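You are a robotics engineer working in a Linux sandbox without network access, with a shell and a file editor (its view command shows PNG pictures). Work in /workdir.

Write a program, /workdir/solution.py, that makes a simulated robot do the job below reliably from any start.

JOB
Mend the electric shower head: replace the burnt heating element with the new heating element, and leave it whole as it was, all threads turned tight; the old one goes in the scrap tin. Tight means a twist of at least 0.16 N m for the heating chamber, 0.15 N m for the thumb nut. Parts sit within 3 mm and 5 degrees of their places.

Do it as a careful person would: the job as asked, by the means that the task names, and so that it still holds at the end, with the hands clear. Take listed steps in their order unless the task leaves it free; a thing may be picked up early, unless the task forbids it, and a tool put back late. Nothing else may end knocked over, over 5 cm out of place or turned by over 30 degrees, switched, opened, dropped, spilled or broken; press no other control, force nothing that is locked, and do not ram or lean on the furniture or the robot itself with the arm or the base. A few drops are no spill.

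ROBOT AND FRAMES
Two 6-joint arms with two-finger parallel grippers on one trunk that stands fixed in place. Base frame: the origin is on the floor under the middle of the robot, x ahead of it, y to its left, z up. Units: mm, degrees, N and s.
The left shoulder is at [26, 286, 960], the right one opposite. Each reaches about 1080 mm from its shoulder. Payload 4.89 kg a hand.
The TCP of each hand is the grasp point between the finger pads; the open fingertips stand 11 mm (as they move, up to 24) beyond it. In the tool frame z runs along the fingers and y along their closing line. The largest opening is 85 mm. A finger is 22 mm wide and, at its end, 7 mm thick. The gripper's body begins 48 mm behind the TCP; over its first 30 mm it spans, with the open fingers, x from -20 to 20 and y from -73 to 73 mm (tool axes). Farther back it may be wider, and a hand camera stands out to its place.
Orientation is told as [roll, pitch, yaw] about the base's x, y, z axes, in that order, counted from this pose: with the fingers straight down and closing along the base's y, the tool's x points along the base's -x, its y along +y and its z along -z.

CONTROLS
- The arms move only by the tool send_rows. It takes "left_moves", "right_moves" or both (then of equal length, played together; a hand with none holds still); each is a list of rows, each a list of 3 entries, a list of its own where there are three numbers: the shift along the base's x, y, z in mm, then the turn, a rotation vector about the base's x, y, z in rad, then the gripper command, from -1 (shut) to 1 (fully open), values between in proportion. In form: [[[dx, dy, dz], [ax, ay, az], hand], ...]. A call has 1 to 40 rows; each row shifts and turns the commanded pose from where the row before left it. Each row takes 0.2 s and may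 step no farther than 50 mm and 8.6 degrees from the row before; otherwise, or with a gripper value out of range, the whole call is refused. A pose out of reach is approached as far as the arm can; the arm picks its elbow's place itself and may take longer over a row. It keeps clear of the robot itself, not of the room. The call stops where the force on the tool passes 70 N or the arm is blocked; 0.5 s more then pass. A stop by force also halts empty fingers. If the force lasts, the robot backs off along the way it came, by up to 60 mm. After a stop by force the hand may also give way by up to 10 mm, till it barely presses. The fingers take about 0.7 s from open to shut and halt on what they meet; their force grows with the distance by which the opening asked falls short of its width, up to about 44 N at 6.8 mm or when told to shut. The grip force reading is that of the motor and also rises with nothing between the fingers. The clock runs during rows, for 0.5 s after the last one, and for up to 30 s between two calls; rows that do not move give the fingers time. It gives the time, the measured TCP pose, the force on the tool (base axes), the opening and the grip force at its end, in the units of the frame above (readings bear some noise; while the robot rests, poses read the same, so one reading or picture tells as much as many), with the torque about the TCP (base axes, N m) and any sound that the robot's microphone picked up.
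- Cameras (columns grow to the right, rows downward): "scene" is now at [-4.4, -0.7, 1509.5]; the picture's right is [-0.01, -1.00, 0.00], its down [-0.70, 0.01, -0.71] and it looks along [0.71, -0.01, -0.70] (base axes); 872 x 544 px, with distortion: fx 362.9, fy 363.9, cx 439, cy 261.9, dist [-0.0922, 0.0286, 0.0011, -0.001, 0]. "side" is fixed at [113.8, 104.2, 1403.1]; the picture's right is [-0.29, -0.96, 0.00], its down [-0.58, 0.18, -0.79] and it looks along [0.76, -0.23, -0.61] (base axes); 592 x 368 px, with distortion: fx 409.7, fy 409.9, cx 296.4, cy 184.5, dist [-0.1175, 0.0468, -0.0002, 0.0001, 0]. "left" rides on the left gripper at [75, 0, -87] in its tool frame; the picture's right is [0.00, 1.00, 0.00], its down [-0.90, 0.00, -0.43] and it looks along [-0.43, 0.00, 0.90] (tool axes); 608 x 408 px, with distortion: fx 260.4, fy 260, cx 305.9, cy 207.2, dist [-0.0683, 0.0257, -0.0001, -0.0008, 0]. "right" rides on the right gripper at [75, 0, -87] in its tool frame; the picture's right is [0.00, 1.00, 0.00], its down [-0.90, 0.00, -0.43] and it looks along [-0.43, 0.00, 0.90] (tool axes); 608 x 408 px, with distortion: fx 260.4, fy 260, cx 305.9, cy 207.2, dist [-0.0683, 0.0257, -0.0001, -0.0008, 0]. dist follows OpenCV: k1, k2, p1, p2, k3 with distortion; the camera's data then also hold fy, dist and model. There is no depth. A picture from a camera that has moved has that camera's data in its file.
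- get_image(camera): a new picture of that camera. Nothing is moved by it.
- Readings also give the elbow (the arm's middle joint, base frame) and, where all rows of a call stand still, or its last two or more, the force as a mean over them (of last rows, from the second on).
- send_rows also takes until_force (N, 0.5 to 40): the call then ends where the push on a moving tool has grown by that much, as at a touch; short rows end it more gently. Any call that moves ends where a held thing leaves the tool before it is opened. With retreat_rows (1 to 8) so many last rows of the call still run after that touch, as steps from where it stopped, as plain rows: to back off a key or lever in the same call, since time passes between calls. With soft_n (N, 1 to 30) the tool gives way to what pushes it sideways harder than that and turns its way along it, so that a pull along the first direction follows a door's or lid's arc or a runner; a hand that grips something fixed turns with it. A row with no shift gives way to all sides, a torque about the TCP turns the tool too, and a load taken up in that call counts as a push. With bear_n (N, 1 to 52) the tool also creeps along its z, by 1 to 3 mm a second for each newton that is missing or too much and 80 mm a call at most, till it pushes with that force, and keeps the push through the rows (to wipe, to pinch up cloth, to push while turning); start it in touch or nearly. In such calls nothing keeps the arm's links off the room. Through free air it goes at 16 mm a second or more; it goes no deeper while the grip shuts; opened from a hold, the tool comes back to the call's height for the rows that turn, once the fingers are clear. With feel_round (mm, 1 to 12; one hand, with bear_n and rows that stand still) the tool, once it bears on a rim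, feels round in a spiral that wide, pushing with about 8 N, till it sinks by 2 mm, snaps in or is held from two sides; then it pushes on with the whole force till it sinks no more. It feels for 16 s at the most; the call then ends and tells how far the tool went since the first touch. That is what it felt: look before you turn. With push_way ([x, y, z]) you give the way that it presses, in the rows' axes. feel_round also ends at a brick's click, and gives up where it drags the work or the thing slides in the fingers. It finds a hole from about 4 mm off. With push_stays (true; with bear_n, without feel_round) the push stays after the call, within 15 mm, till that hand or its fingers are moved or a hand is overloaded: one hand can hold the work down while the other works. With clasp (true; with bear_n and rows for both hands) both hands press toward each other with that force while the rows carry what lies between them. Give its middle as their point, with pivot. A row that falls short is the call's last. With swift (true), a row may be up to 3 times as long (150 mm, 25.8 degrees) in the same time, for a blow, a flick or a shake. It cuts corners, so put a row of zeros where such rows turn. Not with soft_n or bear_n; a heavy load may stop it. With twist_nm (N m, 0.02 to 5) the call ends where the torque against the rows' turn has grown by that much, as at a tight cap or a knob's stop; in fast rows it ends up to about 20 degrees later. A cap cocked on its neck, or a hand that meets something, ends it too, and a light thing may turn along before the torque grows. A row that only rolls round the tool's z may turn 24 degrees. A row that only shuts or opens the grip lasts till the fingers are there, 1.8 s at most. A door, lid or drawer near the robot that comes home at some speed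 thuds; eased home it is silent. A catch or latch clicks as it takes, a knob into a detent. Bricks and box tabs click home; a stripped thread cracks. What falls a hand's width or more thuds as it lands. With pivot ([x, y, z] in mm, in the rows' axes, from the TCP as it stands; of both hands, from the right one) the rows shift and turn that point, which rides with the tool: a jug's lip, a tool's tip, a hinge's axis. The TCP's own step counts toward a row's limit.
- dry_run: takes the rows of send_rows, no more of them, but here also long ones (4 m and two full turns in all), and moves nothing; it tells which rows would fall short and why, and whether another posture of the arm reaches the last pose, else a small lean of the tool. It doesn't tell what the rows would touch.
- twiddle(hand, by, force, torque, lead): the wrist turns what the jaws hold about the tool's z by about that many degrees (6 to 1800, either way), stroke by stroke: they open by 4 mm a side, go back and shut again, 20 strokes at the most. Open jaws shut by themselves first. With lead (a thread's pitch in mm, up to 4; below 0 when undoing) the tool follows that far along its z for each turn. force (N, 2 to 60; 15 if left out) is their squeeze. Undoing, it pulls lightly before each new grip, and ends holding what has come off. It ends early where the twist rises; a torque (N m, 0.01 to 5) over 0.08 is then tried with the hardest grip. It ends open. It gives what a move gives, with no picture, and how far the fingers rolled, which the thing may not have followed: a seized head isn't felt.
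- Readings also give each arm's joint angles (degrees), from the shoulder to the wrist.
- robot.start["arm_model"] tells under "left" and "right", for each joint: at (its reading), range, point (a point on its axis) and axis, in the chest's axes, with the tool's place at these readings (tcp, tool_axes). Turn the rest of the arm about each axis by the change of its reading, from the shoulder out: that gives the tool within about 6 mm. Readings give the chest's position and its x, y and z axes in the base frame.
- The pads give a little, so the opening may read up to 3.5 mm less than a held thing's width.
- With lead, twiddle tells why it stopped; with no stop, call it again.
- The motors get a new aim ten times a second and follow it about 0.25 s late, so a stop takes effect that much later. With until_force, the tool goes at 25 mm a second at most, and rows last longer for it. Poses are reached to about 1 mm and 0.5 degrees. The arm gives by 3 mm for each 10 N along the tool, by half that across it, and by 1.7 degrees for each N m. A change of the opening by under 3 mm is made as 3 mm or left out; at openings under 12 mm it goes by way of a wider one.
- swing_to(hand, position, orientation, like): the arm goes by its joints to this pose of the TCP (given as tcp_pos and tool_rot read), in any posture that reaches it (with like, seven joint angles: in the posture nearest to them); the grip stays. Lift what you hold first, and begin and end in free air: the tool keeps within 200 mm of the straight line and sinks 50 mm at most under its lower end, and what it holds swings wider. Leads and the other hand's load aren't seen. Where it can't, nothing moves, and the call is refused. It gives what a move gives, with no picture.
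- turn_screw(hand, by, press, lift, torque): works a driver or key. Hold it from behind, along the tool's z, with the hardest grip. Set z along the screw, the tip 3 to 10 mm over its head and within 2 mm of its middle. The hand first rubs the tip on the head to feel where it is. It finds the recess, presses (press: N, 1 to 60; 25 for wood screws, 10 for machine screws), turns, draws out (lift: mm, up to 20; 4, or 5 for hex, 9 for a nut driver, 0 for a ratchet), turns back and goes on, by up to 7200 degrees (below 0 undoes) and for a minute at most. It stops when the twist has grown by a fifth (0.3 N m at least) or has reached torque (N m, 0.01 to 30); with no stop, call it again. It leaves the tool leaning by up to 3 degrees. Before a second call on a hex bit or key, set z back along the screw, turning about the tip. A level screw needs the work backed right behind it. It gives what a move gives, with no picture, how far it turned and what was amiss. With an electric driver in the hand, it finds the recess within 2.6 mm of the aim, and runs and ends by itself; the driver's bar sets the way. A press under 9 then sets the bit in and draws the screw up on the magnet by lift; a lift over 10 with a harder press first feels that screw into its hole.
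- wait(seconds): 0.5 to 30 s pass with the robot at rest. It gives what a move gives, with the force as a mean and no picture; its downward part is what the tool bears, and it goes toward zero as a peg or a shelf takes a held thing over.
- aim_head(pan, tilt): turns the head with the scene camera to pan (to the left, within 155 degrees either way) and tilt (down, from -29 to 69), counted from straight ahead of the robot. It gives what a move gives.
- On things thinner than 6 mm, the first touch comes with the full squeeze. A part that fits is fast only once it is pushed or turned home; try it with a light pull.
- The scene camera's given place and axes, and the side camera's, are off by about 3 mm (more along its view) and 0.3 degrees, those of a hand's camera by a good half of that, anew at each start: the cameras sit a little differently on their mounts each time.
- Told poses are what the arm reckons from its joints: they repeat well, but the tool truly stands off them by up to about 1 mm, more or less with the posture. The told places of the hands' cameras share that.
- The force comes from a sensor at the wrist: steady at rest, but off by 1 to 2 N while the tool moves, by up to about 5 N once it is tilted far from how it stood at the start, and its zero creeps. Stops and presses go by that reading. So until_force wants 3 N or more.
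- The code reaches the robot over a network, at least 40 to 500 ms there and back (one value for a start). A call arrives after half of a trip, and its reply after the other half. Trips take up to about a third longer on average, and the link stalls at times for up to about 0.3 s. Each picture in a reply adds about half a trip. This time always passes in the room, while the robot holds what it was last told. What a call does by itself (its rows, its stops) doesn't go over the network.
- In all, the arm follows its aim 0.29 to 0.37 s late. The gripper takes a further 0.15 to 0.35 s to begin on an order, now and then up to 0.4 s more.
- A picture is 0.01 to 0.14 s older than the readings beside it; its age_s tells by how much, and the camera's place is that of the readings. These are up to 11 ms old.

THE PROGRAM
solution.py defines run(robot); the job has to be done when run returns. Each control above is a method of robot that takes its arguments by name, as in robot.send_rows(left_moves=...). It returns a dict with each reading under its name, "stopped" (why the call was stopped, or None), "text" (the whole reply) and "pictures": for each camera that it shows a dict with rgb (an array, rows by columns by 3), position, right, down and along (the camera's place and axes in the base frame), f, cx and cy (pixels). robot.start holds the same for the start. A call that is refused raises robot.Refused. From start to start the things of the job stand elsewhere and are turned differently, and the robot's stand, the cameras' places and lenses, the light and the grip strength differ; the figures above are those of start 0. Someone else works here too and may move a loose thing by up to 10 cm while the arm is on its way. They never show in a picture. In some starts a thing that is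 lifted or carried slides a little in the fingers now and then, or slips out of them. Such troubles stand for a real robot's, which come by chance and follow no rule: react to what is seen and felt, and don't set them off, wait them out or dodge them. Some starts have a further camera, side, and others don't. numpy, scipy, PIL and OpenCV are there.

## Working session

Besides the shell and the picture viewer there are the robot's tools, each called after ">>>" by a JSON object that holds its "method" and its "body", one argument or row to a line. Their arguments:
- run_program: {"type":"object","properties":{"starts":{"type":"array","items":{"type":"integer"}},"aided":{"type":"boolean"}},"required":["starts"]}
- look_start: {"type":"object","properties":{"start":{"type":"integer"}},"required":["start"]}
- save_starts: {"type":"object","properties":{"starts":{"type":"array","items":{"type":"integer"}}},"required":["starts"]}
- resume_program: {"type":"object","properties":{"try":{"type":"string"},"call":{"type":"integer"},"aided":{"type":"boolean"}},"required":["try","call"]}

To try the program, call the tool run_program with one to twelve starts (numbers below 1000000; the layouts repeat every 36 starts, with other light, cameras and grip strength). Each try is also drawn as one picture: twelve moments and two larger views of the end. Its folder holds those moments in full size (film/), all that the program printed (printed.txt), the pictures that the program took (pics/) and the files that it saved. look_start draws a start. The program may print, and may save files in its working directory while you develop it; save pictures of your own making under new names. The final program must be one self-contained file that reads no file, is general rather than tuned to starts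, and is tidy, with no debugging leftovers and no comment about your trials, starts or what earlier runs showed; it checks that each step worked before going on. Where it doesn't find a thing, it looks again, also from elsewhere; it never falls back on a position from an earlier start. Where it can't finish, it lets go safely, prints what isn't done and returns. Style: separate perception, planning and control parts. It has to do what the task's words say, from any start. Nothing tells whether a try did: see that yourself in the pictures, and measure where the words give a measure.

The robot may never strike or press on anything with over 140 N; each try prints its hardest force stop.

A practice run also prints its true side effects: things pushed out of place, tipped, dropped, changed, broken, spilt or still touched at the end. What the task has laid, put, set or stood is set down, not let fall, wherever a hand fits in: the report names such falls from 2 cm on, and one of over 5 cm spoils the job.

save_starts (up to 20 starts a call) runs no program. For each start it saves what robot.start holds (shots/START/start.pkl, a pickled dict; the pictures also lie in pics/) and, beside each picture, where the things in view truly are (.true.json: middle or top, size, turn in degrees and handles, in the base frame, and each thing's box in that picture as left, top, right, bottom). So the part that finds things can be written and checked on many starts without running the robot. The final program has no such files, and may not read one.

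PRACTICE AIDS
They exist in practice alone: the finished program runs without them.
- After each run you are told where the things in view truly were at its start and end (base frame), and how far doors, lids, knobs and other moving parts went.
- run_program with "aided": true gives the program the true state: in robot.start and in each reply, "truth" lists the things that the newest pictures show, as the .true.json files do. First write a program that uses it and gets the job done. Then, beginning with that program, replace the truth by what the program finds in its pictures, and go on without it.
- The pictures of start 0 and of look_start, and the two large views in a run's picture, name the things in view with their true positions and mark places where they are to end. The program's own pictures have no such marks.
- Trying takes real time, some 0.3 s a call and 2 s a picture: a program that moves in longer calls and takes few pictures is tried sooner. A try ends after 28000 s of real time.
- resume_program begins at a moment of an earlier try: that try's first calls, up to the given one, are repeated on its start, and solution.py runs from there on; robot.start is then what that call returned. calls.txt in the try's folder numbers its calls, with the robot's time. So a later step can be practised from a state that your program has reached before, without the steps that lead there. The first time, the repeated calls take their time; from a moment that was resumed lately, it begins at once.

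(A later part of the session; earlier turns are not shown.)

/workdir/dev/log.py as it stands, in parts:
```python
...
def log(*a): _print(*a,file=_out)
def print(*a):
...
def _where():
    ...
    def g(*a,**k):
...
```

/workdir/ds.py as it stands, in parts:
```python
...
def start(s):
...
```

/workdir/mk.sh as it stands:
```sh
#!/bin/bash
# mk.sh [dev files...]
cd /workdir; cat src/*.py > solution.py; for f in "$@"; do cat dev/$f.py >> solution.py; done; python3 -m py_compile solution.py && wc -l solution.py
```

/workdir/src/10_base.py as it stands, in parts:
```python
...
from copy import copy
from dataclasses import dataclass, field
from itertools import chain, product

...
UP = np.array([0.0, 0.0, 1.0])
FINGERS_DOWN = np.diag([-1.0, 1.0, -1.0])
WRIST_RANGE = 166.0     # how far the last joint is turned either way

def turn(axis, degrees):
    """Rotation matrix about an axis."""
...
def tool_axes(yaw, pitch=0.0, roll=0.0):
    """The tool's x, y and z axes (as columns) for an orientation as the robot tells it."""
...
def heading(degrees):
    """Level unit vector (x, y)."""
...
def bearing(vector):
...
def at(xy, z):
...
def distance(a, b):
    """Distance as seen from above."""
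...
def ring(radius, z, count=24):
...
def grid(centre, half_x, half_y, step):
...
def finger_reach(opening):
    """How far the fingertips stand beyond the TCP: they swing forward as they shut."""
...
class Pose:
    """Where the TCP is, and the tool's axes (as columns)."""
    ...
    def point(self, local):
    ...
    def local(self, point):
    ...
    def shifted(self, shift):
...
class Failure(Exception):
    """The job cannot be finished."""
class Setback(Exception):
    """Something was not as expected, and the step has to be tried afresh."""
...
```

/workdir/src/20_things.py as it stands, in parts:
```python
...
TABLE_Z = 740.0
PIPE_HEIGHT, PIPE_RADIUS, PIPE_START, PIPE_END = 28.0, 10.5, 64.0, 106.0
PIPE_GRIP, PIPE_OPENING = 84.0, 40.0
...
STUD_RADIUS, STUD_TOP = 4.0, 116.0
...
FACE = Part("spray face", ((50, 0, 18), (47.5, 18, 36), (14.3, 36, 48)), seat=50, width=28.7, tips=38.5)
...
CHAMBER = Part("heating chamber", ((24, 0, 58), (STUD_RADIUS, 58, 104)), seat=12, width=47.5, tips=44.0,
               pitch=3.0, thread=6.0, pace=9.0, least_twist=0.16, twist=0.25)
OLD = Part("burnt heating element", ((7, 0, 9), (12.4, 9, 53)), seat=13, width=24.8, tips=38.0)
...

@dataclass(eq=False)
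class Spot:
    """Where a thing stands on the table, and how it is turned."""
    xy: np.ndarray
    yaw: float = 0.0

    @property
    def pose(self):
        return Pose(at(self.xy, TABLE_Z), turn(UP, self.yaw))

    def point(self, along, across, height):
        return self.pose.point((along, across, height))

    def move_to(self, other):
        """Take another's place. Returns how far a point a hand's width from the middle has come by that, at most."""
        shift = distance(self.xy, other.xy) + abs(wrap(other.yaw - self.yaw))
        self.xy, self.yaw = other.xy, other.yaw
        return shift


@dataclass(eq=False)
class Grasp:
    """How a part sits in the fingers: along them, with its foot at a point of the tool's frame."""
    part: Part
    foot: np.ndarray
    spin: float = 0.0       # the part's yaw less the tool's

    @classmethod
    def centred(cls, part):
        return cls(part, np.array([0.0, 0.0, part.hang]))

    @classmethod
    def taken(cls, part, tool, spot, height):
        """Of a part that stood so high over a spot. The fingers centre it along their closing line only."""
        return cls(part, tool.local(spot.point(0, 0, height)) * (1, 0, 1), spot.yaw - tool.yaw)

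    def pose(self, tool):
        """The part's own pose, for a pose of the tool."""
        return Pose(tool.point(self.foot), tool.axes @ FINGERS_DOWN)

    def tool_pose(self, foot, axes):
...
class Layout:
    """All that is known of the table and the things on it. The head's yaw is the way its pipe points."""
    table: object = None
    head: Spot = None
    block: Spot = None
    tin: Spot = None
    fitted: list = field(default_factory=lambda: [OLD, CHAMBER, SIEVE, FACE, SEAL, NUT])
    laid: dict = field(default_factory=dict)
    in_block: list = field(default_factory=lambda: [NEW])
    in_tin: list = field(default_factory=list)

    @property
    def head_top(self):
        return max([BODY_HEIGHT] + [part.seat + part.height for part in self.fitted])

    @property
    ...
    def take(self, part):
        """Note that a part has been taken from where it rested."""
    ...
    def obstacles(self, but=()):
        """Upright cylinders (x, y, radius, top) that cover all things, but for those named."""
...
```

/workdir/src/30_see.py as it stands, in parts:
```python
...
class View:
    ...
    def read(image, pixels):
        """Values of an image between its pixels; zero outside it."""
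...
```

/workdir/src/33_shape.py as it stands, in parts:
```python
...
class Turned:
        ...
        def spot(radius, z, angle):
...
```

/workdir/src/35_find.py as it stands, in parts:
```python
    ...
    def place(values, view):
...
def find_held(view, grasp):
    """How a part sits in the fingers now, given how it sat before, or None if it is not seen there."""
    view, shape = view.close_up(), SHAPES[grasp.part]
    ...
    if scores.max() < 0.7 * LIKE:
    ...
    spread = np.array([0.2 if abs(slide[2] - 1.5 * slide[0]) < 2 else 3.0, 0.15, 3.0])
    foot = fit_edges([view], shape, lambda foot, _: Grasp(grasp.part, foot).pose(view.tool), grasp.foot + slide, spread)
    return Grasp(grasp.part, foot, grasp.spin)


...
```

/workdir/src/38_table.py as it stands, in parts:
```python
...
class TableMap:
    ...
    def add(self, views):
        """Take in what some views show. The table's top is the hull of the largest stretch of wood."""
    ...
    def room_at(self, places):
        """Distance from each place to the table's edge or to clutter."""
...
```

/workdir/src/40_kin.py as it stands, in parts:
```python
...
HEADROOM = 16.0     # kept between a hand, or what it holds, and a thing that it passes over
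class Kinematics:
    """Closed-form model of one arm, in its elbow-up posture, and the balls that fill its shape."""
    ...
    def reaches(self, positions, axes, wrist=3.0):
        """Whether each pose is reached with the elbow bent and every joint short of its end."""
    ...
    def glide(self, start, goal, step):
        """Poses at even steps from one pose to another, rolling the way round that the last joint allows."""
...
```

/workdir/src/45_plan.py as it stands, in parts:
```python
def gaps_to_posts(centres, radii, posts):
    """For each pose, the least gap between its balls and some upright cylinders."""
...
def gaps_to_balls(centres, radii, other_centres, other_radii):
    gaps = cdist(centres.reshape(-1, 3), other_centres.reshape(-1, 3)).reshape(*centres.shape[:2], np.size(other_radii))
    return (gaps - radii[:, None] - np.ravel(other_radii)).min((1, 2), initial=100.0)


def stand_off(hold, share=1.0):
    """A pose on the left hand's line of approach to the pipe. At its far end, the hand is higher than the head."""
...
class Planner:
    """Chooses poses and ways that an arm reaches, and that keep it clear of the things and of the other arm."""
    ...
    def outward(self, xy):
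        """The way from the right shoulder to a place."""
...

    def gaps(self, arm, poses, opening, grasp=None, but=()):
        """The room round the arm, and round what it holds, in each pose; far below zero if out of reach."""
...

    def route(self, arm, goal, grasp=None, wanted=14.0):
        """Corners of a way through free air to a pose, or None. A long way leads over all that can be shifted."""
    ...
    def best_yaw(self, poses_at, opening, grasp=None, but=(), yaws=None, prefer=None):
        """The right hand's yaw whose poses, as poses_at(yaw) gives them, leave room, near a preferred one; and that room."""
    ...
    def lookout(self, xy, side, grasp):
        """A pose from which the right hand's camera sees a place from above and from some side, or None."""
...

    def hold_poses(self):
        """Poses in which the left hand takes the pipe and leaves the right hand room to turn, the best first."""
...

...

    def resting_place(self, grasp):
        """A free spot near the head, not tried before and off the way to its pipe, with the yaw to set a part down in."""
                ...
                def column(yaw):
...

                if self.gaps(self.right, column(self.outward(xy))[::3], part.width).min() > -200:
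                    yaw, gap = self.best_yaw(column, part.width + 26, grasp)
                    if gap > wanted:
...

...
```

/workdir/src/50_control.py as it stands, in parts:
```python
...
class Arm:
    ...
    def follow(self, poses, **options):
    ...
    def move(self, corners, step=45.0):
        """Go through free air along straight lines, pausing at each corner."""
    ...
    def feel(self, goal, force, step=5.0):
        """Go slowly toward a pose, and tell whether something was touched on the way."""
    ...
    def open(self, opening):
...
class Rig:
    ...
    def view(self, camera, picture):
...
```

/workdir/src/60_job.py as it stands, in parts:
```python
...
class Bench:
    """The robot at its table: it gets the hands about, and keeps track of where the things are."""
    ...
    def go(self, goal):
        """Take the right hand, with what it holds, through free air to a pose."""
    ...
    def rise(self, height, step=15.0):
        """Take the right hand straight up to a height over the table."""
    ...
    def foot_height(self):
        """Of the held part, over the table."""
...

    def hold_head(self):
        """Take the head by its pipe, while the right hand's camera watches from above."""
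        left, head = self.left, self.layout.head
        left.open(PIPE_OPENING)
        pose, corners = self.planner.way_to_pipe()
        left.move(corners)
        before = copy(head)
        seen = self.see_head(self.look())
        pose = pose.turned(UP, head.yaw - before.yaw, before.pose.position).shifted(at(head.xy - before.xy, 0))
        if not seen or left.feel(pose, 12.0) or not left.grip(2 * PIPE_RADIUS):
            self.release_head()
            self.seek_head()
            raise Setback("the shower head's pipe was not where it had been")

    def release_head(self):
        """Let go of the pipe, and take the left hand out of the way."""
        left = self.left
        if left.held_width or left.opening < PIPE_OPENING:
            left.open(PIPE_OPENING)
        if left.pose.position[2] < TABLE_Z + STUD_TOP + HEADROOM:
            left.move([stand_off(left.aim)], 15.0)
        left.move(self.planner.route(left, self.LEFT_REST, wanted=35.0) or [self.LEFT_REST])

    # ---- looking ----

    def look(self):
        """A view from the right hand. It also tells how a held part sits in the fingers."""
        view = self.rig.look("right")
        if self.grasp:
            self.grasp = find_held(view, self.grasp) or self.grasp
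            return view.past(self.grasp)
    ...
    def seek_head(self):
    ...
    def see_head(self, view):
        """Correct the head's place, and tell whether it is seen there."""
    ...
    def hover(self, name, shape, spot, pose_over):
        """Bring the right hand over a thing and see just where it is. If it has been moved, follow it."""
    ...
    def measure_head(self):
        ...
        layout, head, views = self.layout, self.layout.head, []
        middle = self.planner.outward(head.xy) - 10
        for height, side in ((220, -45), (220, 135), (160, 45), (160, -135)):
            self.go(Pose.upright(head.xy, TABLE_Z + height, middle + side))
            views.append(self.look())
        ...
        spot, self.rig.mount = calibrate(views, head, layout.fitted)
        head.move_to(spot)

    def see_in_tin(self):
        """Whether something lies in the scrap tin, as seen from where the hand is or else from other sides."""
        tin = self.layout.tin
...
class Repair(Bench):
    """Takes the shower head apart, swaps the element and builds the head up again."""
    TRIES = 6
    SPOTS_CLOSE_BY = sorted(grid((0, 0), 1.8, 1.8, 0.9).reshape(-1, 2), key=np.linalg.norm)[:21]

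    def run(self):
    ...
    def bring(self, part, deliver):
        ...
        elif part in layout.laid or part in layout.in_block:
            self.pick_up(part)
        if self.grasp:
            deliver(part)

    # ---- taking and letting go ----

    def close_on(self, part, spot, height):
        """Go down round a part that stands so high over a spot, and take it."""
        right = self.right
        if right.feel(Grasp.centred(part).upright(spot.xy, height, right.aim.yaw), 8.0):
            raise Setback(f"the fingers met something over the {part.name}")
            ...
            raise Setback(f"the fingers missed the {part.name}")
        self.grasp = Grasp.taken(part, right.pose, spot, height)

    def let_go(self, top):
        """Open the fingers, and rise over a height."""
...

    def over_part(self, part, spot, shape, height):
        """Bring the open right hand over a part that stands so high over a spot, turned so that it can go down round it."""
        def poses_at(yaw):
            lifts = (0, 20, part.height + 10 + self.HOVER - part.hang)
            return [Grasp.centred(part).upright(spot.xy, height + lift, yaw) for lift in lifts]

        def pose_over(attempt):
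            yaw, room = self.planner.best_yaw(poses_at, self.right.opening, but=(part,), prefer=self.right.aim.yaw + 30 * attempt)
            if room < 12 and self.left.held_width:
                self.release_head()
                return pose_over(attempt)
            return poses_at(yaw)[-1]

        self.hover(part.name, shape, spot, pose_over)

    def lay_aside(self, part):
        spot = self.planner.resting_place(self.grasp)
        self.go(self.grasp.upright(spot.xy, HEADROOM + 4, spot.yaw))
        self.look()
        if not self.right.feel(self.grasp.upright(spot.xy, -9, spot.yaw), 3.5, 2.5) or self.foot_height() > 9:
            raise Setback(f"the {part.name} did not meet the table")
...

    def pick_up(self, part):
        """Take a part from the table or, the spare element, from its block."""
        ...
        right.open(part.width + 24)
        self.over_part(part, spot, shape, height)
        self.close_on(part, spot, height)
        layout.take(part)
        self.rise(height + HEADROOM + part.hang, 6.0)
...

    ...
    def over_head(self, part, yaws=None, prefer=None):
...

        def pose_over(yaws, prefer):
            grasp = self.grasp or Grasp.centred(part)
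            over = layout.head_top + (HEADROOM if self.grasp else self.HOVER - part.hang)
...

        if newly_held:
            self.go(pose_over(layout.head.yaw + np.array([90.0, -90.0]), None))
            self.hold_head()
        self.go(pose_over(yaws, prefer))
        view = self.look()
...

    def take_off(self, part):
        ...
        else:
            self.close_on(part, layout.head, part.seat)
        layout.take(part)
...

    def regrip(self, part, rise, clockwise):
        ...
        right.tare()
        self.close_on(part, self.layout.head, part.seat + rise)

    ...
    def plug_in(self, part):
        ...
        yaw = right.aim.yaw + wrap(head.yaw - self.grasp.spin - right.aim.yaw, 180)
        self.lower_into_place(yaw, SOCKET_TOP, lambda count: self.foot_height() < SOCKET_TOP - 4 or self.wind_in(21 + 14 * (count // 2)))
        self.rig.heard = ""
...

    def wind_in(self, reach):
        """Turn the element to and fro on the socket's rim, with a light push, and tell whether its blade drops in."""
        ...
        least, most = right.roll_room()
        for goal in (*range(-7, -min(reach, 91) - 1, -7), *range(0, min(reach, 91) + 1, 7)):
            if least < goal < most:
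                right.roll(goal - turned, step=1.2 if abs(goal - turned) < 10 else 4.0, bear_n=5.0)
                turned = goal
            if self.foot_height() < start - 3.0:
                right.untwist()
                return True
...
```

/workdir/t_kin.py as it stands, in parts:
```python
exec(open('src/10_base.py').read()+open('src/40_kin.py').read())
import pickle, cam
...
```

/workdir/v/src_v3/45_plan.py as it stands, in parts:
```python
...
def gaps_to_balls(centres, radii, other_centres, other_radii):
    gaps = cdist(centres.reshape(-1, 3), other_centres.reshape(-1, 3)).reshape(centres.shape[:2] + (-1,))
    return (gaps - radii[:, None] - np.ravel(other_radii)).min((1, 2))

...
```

```bash
cd /workdir; cp -r src v/src_v4; python3 - <<'E'
def sub(p,*pairs):
    s=open(p).read()
    for a,b in pairs:
        assert s.count(a)==1,(p,s.count(a),a)
        s=s.replace(a,b)
    open(p,'w').write(s)
sub('src/10_base.py',('from dataclasses import dataclass, field\n','from dataclasses import dataclass, field, replace\n'),
('WRIST_RANGE = 166.0 ','FINGER_WIDTH = 22.0\nWRIST_RANGE = 166.0 '))
s=open('src/20_things.py').read()
a=s.index('@dataclass(eq=False)\nclass Grasp'); b=s.index('@dataclass(eq=False)\nclass Layout')
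s=s[:a]+'''@dataclass(eq=False)
class Grasp:
    """How a part sits in the fingers, with its foot at a point of the tool's frame."""
    part: Part
    foot: np.ndarray
    lean: float = 0.0       # how far the fingers point ahead of straight down while the part is upright
    spin: float = 0.0       # the part's yaw less the tool's

    @classmethod
    def planned(cls, part, lean=0.0):
        """Upright fingers take a part in their middle, leaning ones near their lower corner."""
        corner = np.array([FINGER_WIDTH / 2, 0.0, finger_reach(part.width)])
        return cls(part, corner + turn((0, 1, 0), lean) @ (lean / 4 - FINGER_WIDTH / 2, 0, part.tips), lean)

    def taken(self, tool, spot, height):
        """As it has come out for a part that stood so high over a spot. The fingers centre it along their closing line only."""
        return replace(self, foot=tool.local(spot.point(0, 0, height)) * (1, 0, 1), spin=spot.yaw - tool.yaw)

    @property
    def in_hand(self):
        """The part's pose in the tool's frame."""
        return Pose(self.foot, turn((0, 1, 0), self.lean) @ FINGERS_DOWN)

    def pose(self, tool):
        """The part's own pose, for a pose of the tool."""
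        return Pose(tool.point(self.foot), tool.axes @ self.in_hand.axes)

    def tool_pose(self, foot, axes):
        """The tool's pose, with these axes, that puts the foot there."""
        return Pose(foot - axes @ self.foot, axes)

    def upright(self, xy, height, yaw):
        """The tool's pose that stands the part upright with its foot so high over the table."""
        return self.tool_pose(at(xy, TABLE_Z + height), tool_axes(yaw, -self.lean))

    def balls(self):
        """Balls (x, y, z, radius in the tool's frame) that cover the part."""
        balls = []
        for radius, low, high in self.part.steps:
            size = min(radius, 8.0)
            for height in np.linspace(low + size, max(high - size, low + size), 1 + int((high - low) / 16)):
                balls += [(*centre, size + 1.0) for centre in self.in_hand.point(ring(radius - size, height, 1 + int(radius / 3)))]
        return np.array(balls)


'''+s[b:]
s=s.replace('''    tin: Spot = None
''','''    tin: Spot = None
    home: np.ndarray = None     # where the head was first found
''')
open('src/20_things.py','w').write(s)
sub('src/35_find.py',('''lambda foot, _: Grasp(grasp.part, foot).pose(view.tool), grasp.foot + slide, spread)
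    return Grasp(grasp.part, foot, grasp.spin)''','''lambda foot, _: replace(grasp, foot=foot).pose(view.tool), grasp.foot + slide, spread)
    return replace(grasp, foot=foot)'''))
s=open('src/45_plan.py').read()
a=s.index('    def hold_poses('); b=s.index('    def resting_place(')
s=s[:a]+'''    def work_poses(self):
        """Poses of the right hand that span its work at the head."""
        grasp = Grasp.planned(CHAMBER)
        return [grasp.upright(self.layout.head.xy, CHAMBER.seat + lift, yaw) for lift in (0, 50, 100) for yaw in range(0, 360, 20)]

    def hold_poses(self, right_poses):
        """Poses in which the left hand takes the pipe and leaves room for some poses of the right hand, the best first."""
        head = self.layout.head
        pipe, across = at(heading(head.yaw), 0), at(heading(head.yaw + 90), 0)
        grip = head.point(PIPE_GRIP, 0, PIPE_HEIGHT)
        centres, radii = self.right.model.balls([p.position for p in right_poses], [p.axes for p in right_poses], CHAMBER.width + 16)
        posts, found = self.layout.obstacles(but=("pipe",)), []
        for lean, roll, flip in product(range(-12, 66, 4), range(-48, 49, 8), (0, 180)):
            pose = Pose.upright(grip, grip[2] + 13.0, head.yaw + flip).turned(across, lean, grip).turned(pipe, roll, grip)
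            way = [stand_off(pose, share) for share in (0, 0.15, 0.3, 0.5, 1)]
            positions, axes = [p.position for p in way], [p.axes for p in way]
            if not self.left.model.reaches(positions, axes, wrist=12.0).all():
                continue
            balls, sizes = self.left.model.balls(positions, axes, PIPE_OPENING)
            to_things = gaps_to_posts(balls, sizes, posts).min()
            to_table = (balls[..., 2] - sizes).min() - TABLE_Z
            to_right = gaps_to_balls(balls[::2], sizes, centres, np.broadcast_to(radii, centres.shape[:2])).min()
            if min(to_things - 4, to_table - 1, to_right - 8) > 0:
                worth = min(to_things, 18) + min(to_table, 8) + min(to_right, 26) - abs(roll) / 5 - abs(lean - 50) / 10
                found.append((worth, pose))
        return [pose for _, pose in sorted(found, key=lambda pair: -pair[0])]

    def can_work(self):
        """Whether both hands can do their share where the head is."""
        return self.in_reach(self.layout.head.xy, STUD_TOP + HEADROOM + FACE.hang + 5) and bool(self.hold_poses(self.work_poses()))

    def way_to_pipe(self, right_poses):
        """The best pose to hold the pipe in, and the left hand's way to its stand-off."""
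        for pose in self.hold_poses(right_poses):
            corners = self.route(self.left, stand_off(pose), wanted=35.0)
            if corners:
                return pose, corners
        raise Failure("the left hand cannot reach the shower head's pipe")

'''+s[b:]
open('src/45_plan.py','w').write(s)
sub('src/45_plan.py',('''    def gaps(self, arm, poses''','''    def in_reach(self, xy, height):
        """Whether the upright right hand gets so high over a place."""
        return bool(self.right.model.reaches(at(xy, TABLE_Z + height), tool_axes(self.outward(xy)))[0])

    def gaps(self, arm, poses'''),
('''                if self.gaps(self.right, column(self.outward(xy))[::3], part.width).min() > -200:
''','''                if self.in_reach(xy, STUD_TOP + HEADROOM + part.hang + 5):
'''),
('''.reshape(*centres.shape[:2], np.size(other_radii))''','''.reshape(*centres.shape[:2], -1)'''),
('''.min((1, 2), initial=100.0)''','''.min((1, 2))'''))
s=open('src/60_job.py').read()
a=s.index('    def hold_head('); b=s.index('    def release_head(')
s=s[:a]+'''    def hold_head(self):
        """Take the head by its pipe, while the right hand's camera watches from above."""
        head, before = self.layout.head, copy(self.layout.head)
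        pose = self.near_pipe(self.planner.work_poses())
        seen = self.see_head(self.look())
        self.close_on_pipe(seen and pose.turned(UP, head.yaw - before.yaw, before.pose.position).shifted(at(head.xy - before.xy, 0)))

    def draw_back(self):
        """Slide the head back to where it was first found, with the right hand out of the way."""
        layout, left = self.layout, self.left
        self.go(self.planner.lookout(layout.tin.xy, 0, self.grasp) or self.right.aim)
        self.close_on_pipe(self.near_pipe([self.right.pose]))
        start, layout.head.xy = layout.head.xy, layout.home
        left.move([left.aim.shifted(at(layout.home - start, 0))], 5.0)
        self.release_head()

    def near_pipe(self, right_poses):
        """Bring the open left hand near the pipe, and give the pose to take it in."""
        self.left.open(PIPE_OPENING)
        pose, corners = self.planner.way_to_pipe(right_poses)
        self.left.move(corners)
        return pose

    def close_on_pipe(self, pose):
        if not pose or self.left.feel(pose, 12.0) or not self.left.grip(2 * PIPE_RADIUS):
            self.release_head()
            self.seek_head()
            raise Setback("the shower head's pipe was not where it had been")

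'''+s[b:]
a=s.index('    def over_part('); b=s.index('    def lay_aside(')
s=s[:a]+'''    def over_part(self, part, spot, shape, height):
        """Bring the open right hand over a part that stands so high over a spot, and give the grasp to take it in."""
        grasp, clear = None, part.height + 10 + self.HOVER

        def poses_at(yaw):
            return [grasp.upright(spot.xy, height + lift, yaw) for lift in (0, 20, clear - part.hang)]

        def pose_over(attempt):
            nonlocal grasp
            grasp = Grasp.planned(part, 0.0 if self.planner.in_reach(spot.xy, STUD_TOP + HEADROOM + part.hang) else self.FAR_LEAN)
            yaw, room = self.planner.best_yaw(poses_at, self.right.opening, but=(part,), prefer=self.right.aim.yaw + 30 * attempt)
            if room < 12 and self.left.held_width:
                self.release_head()
                return pose_over(attempt)
            return poses_at(yaw)[-1]

        self.hover(part.name, shape, spot, pose_over)
        return grasp

'''+s[b:]
open('src/60_job.py','w').write(s)
sub('src/60_job.py',
('''        head.move_to(spot)

    def see_in_tin''','''        head.move_to(spot)
        layout.home = head.xy

    def see_in_tin'''),
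('''    TRIES = 6
''','''    TRIES = 6
    FAR_LEAN = 25.0     # of the fingers, to fetch a part that is too far out for the upright hand
'''),
('''            self.pick_up(part)
        if self.grasp:
''','''            self.pick_up(part)
        while self.grasp and self.grasp.lean:
            self.lay_aside(part)
            self.pick_up(part)
        if self.grasp:
'''),
('''    def close_on(self, part, spot, height):
        """Go down round a part that stands so high over a spot, and take it."""
        right = self.right
        if right.feel(Grasp.centred(part).upright(spot.xy, height, right.aim.yaw), 8.0):''','''    def close_on(self, grasp, spot, height):
        """Go down round a part that stands so high over a spot, and take it."""
        right, part = self.right, grasp.part
        if right.feel(grasp.upright(spot.xy, height, right.aim.yaw), 8.0):'''),
('Grasp.taken(part, right.pose, spot, height)','grasp.taken(right.pose, spot, height)'),
('''        self.over_part(part, spot, shape, height)
        self.close_on(part, spot, height)
''','''        self.close_on(self.over_part(part, spot, shape, height), spot, height)
'''),
('self.grasp or Grasp.centred(part)','self.grasp or Grasp.planned(part)'),
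('''        if newly_held:
            self.go(pose_over(''','''        if newly_held:
            if distance(layout.head.xy, layout.home) > 15 and not self.planner.can_work():
                self.draw_back()
            self.go(pose_over('''),
('self.close_on(part, layout.head, part.seat)','self.close_on(Grasp.planned(part), layout.head, part.seat)'),
('self.close_on(part, self.layout.head, part.seat + rise)','self.close_on(Grasp.planned(part), self.layout.head, part.seat + rise)'),
('''        for goal in (*range(-7, -min(reach, 91) - 1, -7), *range(0, min(reach, 91) + 1, 7)):
            if least < goal < most:
                right.roll(goal - turned, step=1.2 if abs(goal - turned) < 10 else 4.0, bear_n=5.0)
                turned = goal
            if self.foot_height() < start - 3.0:
''','''        for goal in (2, -2, *range(-7, -reach - 1, -7), *range(0, reach + 1, 7)):
            if least < goal < most:
                right.roll(goal - turned, step=0.5 if abs(goal) == 2 else 1.2 if abs(goal - turned) < 10 else 4.0, bear_n=5.0)
                turned = goal
            if self.foot_height() < start - 3.0 or abs(right.twist) > 0.2:
'''),
('self.wind_in(21 + 14 * (count // 2))','self.wind_in(min(21 + 7 * count, 91))'))
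E
grep -n 'centred' src/*.py; ./mk.sh log; python3 - <<'E'
import ds,os
from lib import *
for s in range(36):
    st,T=ds.start(s); xy=T['spray face']['xy']; b=T['shower body']['xy'] if 'shower body' in T else xy
    print(s,int(distance(xy,Kinematics(st,'right').shoulder)),int(bearing(b-xy)),'side' in st['pictures'],end=' | ')
E
```

```text
1897 solution.py
0 832 158 True | 1 693 -172 True | 2 819 64 True | 3 496 147 True | 4 779 169 True | 5 785 97 True | 6 818 -154 True | 7 856 144 True | 8 686 75 True | 9 800 132 True | 10 777 180 True | 11 803 154 True | 12 826 97 True | 13 765 151 True | 14 822 169 True | 15 766 169 True | 16 554 93 True | 17 833 -159 True | 18 747 60 True | 19 864 173 True | 20 879 -176 True | 21 800 142 True | 22 742 124 True | 23 840 165 True | 24 763 68 True | 25 862 158 True | 26 834 147 True | 27 434 71 True | 28 821 -165 True | 29 816 158 True | 30 827 107 True | 31 843 151 True | 32 747 -159 True | 33 808 -172 True | 34 436 82 True | 35 728 79 True | 
```

```bash
cd /workdir; python3 - <<'E'
import ds,os
from lib import *
D={}
for s in sorted(int(s) for s in os.listdir('shots')):
    st,T=ds.start(s); xy=T['spray face']['xy']; D.setdefault(s%36,[]).append((int(distance(xy,Kinematics(st,'right').shoulder)),'side' in st['pictures']))
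print({k:[d for d,_ in v] for k,v in D.items()}); print(sum(not x for v in D.values() for _,x in v),'without side')
def sub(p,*pairs):
    s=open(p).read()
    for a,b in pairs:
        assert s.count(a)==1,(p,s.count(a),a)
        s=s.replace(a,b)
    open(p,'w').write(s)
sub('src/45_plan.py',('''    def gaps(self, arm, poses''','''    def within_reach(self, xy, height):
        """The nearest place to another over which the upright right hand gets so high."""
        places = (xy - back * heading(self.outward(xy)) for back in range(0, 300, 4))
        return next((place for place in places if self.in_reach(place, height)), xy)

    def gaps(self, arm, poses'''))
sub('src/20_things.py',('# where the head was first found','# where the head is to be worked on'))
sub('src/60_job.py',('''        middle = self.planner.outward(head.xy) - 10
''','''        middle = self.planner.outward(head.xy) - 10
        layout.home = self.planner.within_reach(head.xy, 225)
'''),('Pose.upright(head.xy, TABLE_Z + height, middle + side)','Pose.upright(layout.home, TABLE_Z + height, middle + side)'),
('''        layout.home = head.xy
''',''),('if distance(layout.head.xy, layout.home) > 15 and not self.planner.can_work():','if not self.planner.can_work():'),
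('Slide the head back to where it was first found,','Slide the head to where both hands can work on it,'))
E
cat > dev/fake.py <<'E'

# ---------------- dev: troubles made on purpose ----------------
import os
_start=int(os.getcwd().rsplit('start',1)[-1]) if 'start' in os.getcwd() else 0
_FAKE=eval(open('/workdir/dev/fake_plan.txt').read()).get(_start,())
log('FAKE',_start,_FAKE)
_release=Bench.release_head; _done=set()
def _push(self):
    if 'head' in _FAKE and 'head' not in _done and self.left.held_width and OLD in self.layout.in_tin:
        _done.add('head'); d=_FAKE['head']; way=heading(self.planner.outward(self.layout.head.xy)+d[1])*d[0]
        self.left.follow(self.left.model.glide(self.left.aim,self.left.aim.shifted(at(way,0)),5.0))
    _release(self)
Bench.release_head=_push
_lay=Repair.lay_aside
def _lay2(self,part):
    _lay(self,part); key='far '+part.name
    if key in _FAKE and key not in _done:
        _done.add(key); spot=self.layout.laid[part]; out=self.planner.outward(spot.xy); g=Grasp.planned(part,25.0)
        reach=distance(spot.xy,self.right.model.shoulder); posts=self.layout.obstacles(but=(part,))
        c=[xy for xy in grid(spot.xy,200,200,8).reshape(-1,2) if 925<distance(xy,self.right.model.shoulder)<990 and (np.linalg.norm(posts[:,:2]-xy,axis=1)-posts[:,2]).min()>part.radius+25 and self.layout.table.room_at(xy)[0]>part.radius+20]
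        if not c: return log('no far place')
        xy=min(c,key=lambda xy:distance(xy,spot.xy)); self.right.open(part.width+24)
        yaw,_=self.planner.best_yaw(lambda yaw:[g.upright(p,h,yaw) for p in(spot.xy,xy) for h in(0,50)],part.width+24,but=(part,))
        self.go(g.upright(spot.xy,50,yaw)); self.close_on(g,spot,0); self.layout.take(part); self.rise(16+part.hang,6.0)
        self.go(self.grasp.upright(xy,20,yaw)); self.right.feel(self.grasp.upright(xy,-9,yaw),3.5,2.5); self.let_go(part.height+10); self.layout.laid[part]=spot
        log('FAKE moved',part.name,spot.xy,xy)
Repair.lay_aside=_lay2
E
ls runs/021_start8; grep -n getcwd -r dev/*.py | head -2
```

```text
{0: [832, 832, 832], 1: [693, 693, 693], 2: [819, 819, 819], 3: [496, 496, 496], 4: [779, 780, 780], 5: [785, 785, 785], 6: [818, 818, 818], 7: [856, 856, 856], 8: [686, 686, 686], 9: [800, 800, 800], 10: [777, 777, 777], 11: [803, 803, 803], 12: [826, 825, 825], 13: [765, 765, 765], 14: [822, 822, 822], 15: [766, 766, 766], 16: [554, 554], 17: [833, 833], 18: [747, 747], 19: [864, 864], 20: [879, 878], 21: [800, 800], 22: [742, 742], 23: [840, 840], 24: [763, 763], 25: [862, 862], 26: [834, 834], 27: [434, 434], 28: [821, 821, 821], 29: [816, 816, 816], 30: [827, 827, 827], 31: [843, 843, 843], 32: [747, 747, 747], 33: [808, 808, 808], 34: [436, 435, 436], 35: [728, 728, 728]}
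0 without side
calls.txt
d001.pkl
d002.pkl
d003.pkl
d004.pkl
d005.pkl
d006.pkl
d007.pkl
d008.pkl
d009.pkl
d010.pkl
d011.pkl
d012.pkl
d013.pkl
d014.pkl
d015.pkl
d016.pkl
d017.pkl
d018.pkl
d019.pkl
d020.pkl
d021.pkl
d022.pkl
d023.pkl
d024.pkl
d025.pkl
d026.pkl
d027.pkl
d028.pkl
d029.pkl
d030.pkl
d031.pkl
d032.pkl
d033.pkl
d034.pkl
d035.pkl
d036.pkl
d037.pkl
d038.pkl
d039.pkl
d040.pkl
d041.pkl
d042.pkl
d043.pkl
d044.pkl
d045.pkl
d046.pkl
d047.pkl
d048.pkl
d049.pkl
d050.pkl
d051.pkl
d052.pkl
d053.pkl
film
film.png
log.txt
pics
printed.txt
solution.py
dev/fake.py:4:_start=int(os.getcwd().rsplit('start',1)[-1]) if 'start' in os.getcwd() else 0
```

```bash
cd /workdir; cat >> dev/fake.py <<'E'
if 'short' in _FAKE:
    _in=Planner.in_reach
    Planner.in_reach=lambda self,xy,h:_in(self,xy+_FAKE['short']*heading(self.outward(xy)),h)
_go=Bench.go
def _go2(self,goal):
    w=_where(); key=self.grasp and 'slip '+self.grasp.part.name
    if key in _FAKE and key not in _done and _FAKE[key][0] in w and distance(goal.position,self.right.aim.position)>40:
        _done.add(key); right=self.right; poses=[]; here=right.aim
        for c in self.planner.route(right,goal,self.grasp): poses+=right.model.glide(here,c,32.0); here=c
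        far=[distance(p.position,right.aim.position)/distance(goal.position,right.aim.position) for p in poses]
        k=next(i for i,f in enumerate(far) if f>=_FAKE[key][1])
        if k: right.follow(poses[:k])
        right.held_width=None; right.asked=self.grasp.part.width+10; right.follow(poses[k:k+3]); right.grip(0)
        right.held_width=None
        raise Setback('FAKE slip')
    _go(self,goal)
Bench.go=_go2
E
cat > dev/fake_plan.txt <<'E'
{20:{'head':(70,0),'far thumb nut':1}, 7:{'head':(80,20),'far seal ring':1}, 18:{'head':(85,30),'far spray face':1}, 19:{'short':45},
 0:{'far heating chamber':1,'far sieve disc':1}, 108:{'short':45},
 1:{'slip thumb nut':('lay_aside',.6),'slip seal ring':('put_on',.3)}, 2:{'slip spray face':('lay_aside',.6),'slip sieve disc':('put_on',.3)},
 4:{'slip heating chamber':('lay_aside',.6)}, 5:{'slip burnt heating element':('scrap',.4)}, 9:{'slip new heating element':('plug_in',.3)},
 10:{'slip sieve disc':('lay_aside',.6),'slip seal ring':('lay_aside',.6),'slip thumb nut':('put_on',.3),'slip spray face':('put_on',.3)}}
E
./mk.sh log fake
```

```text
1946 solution.py
```

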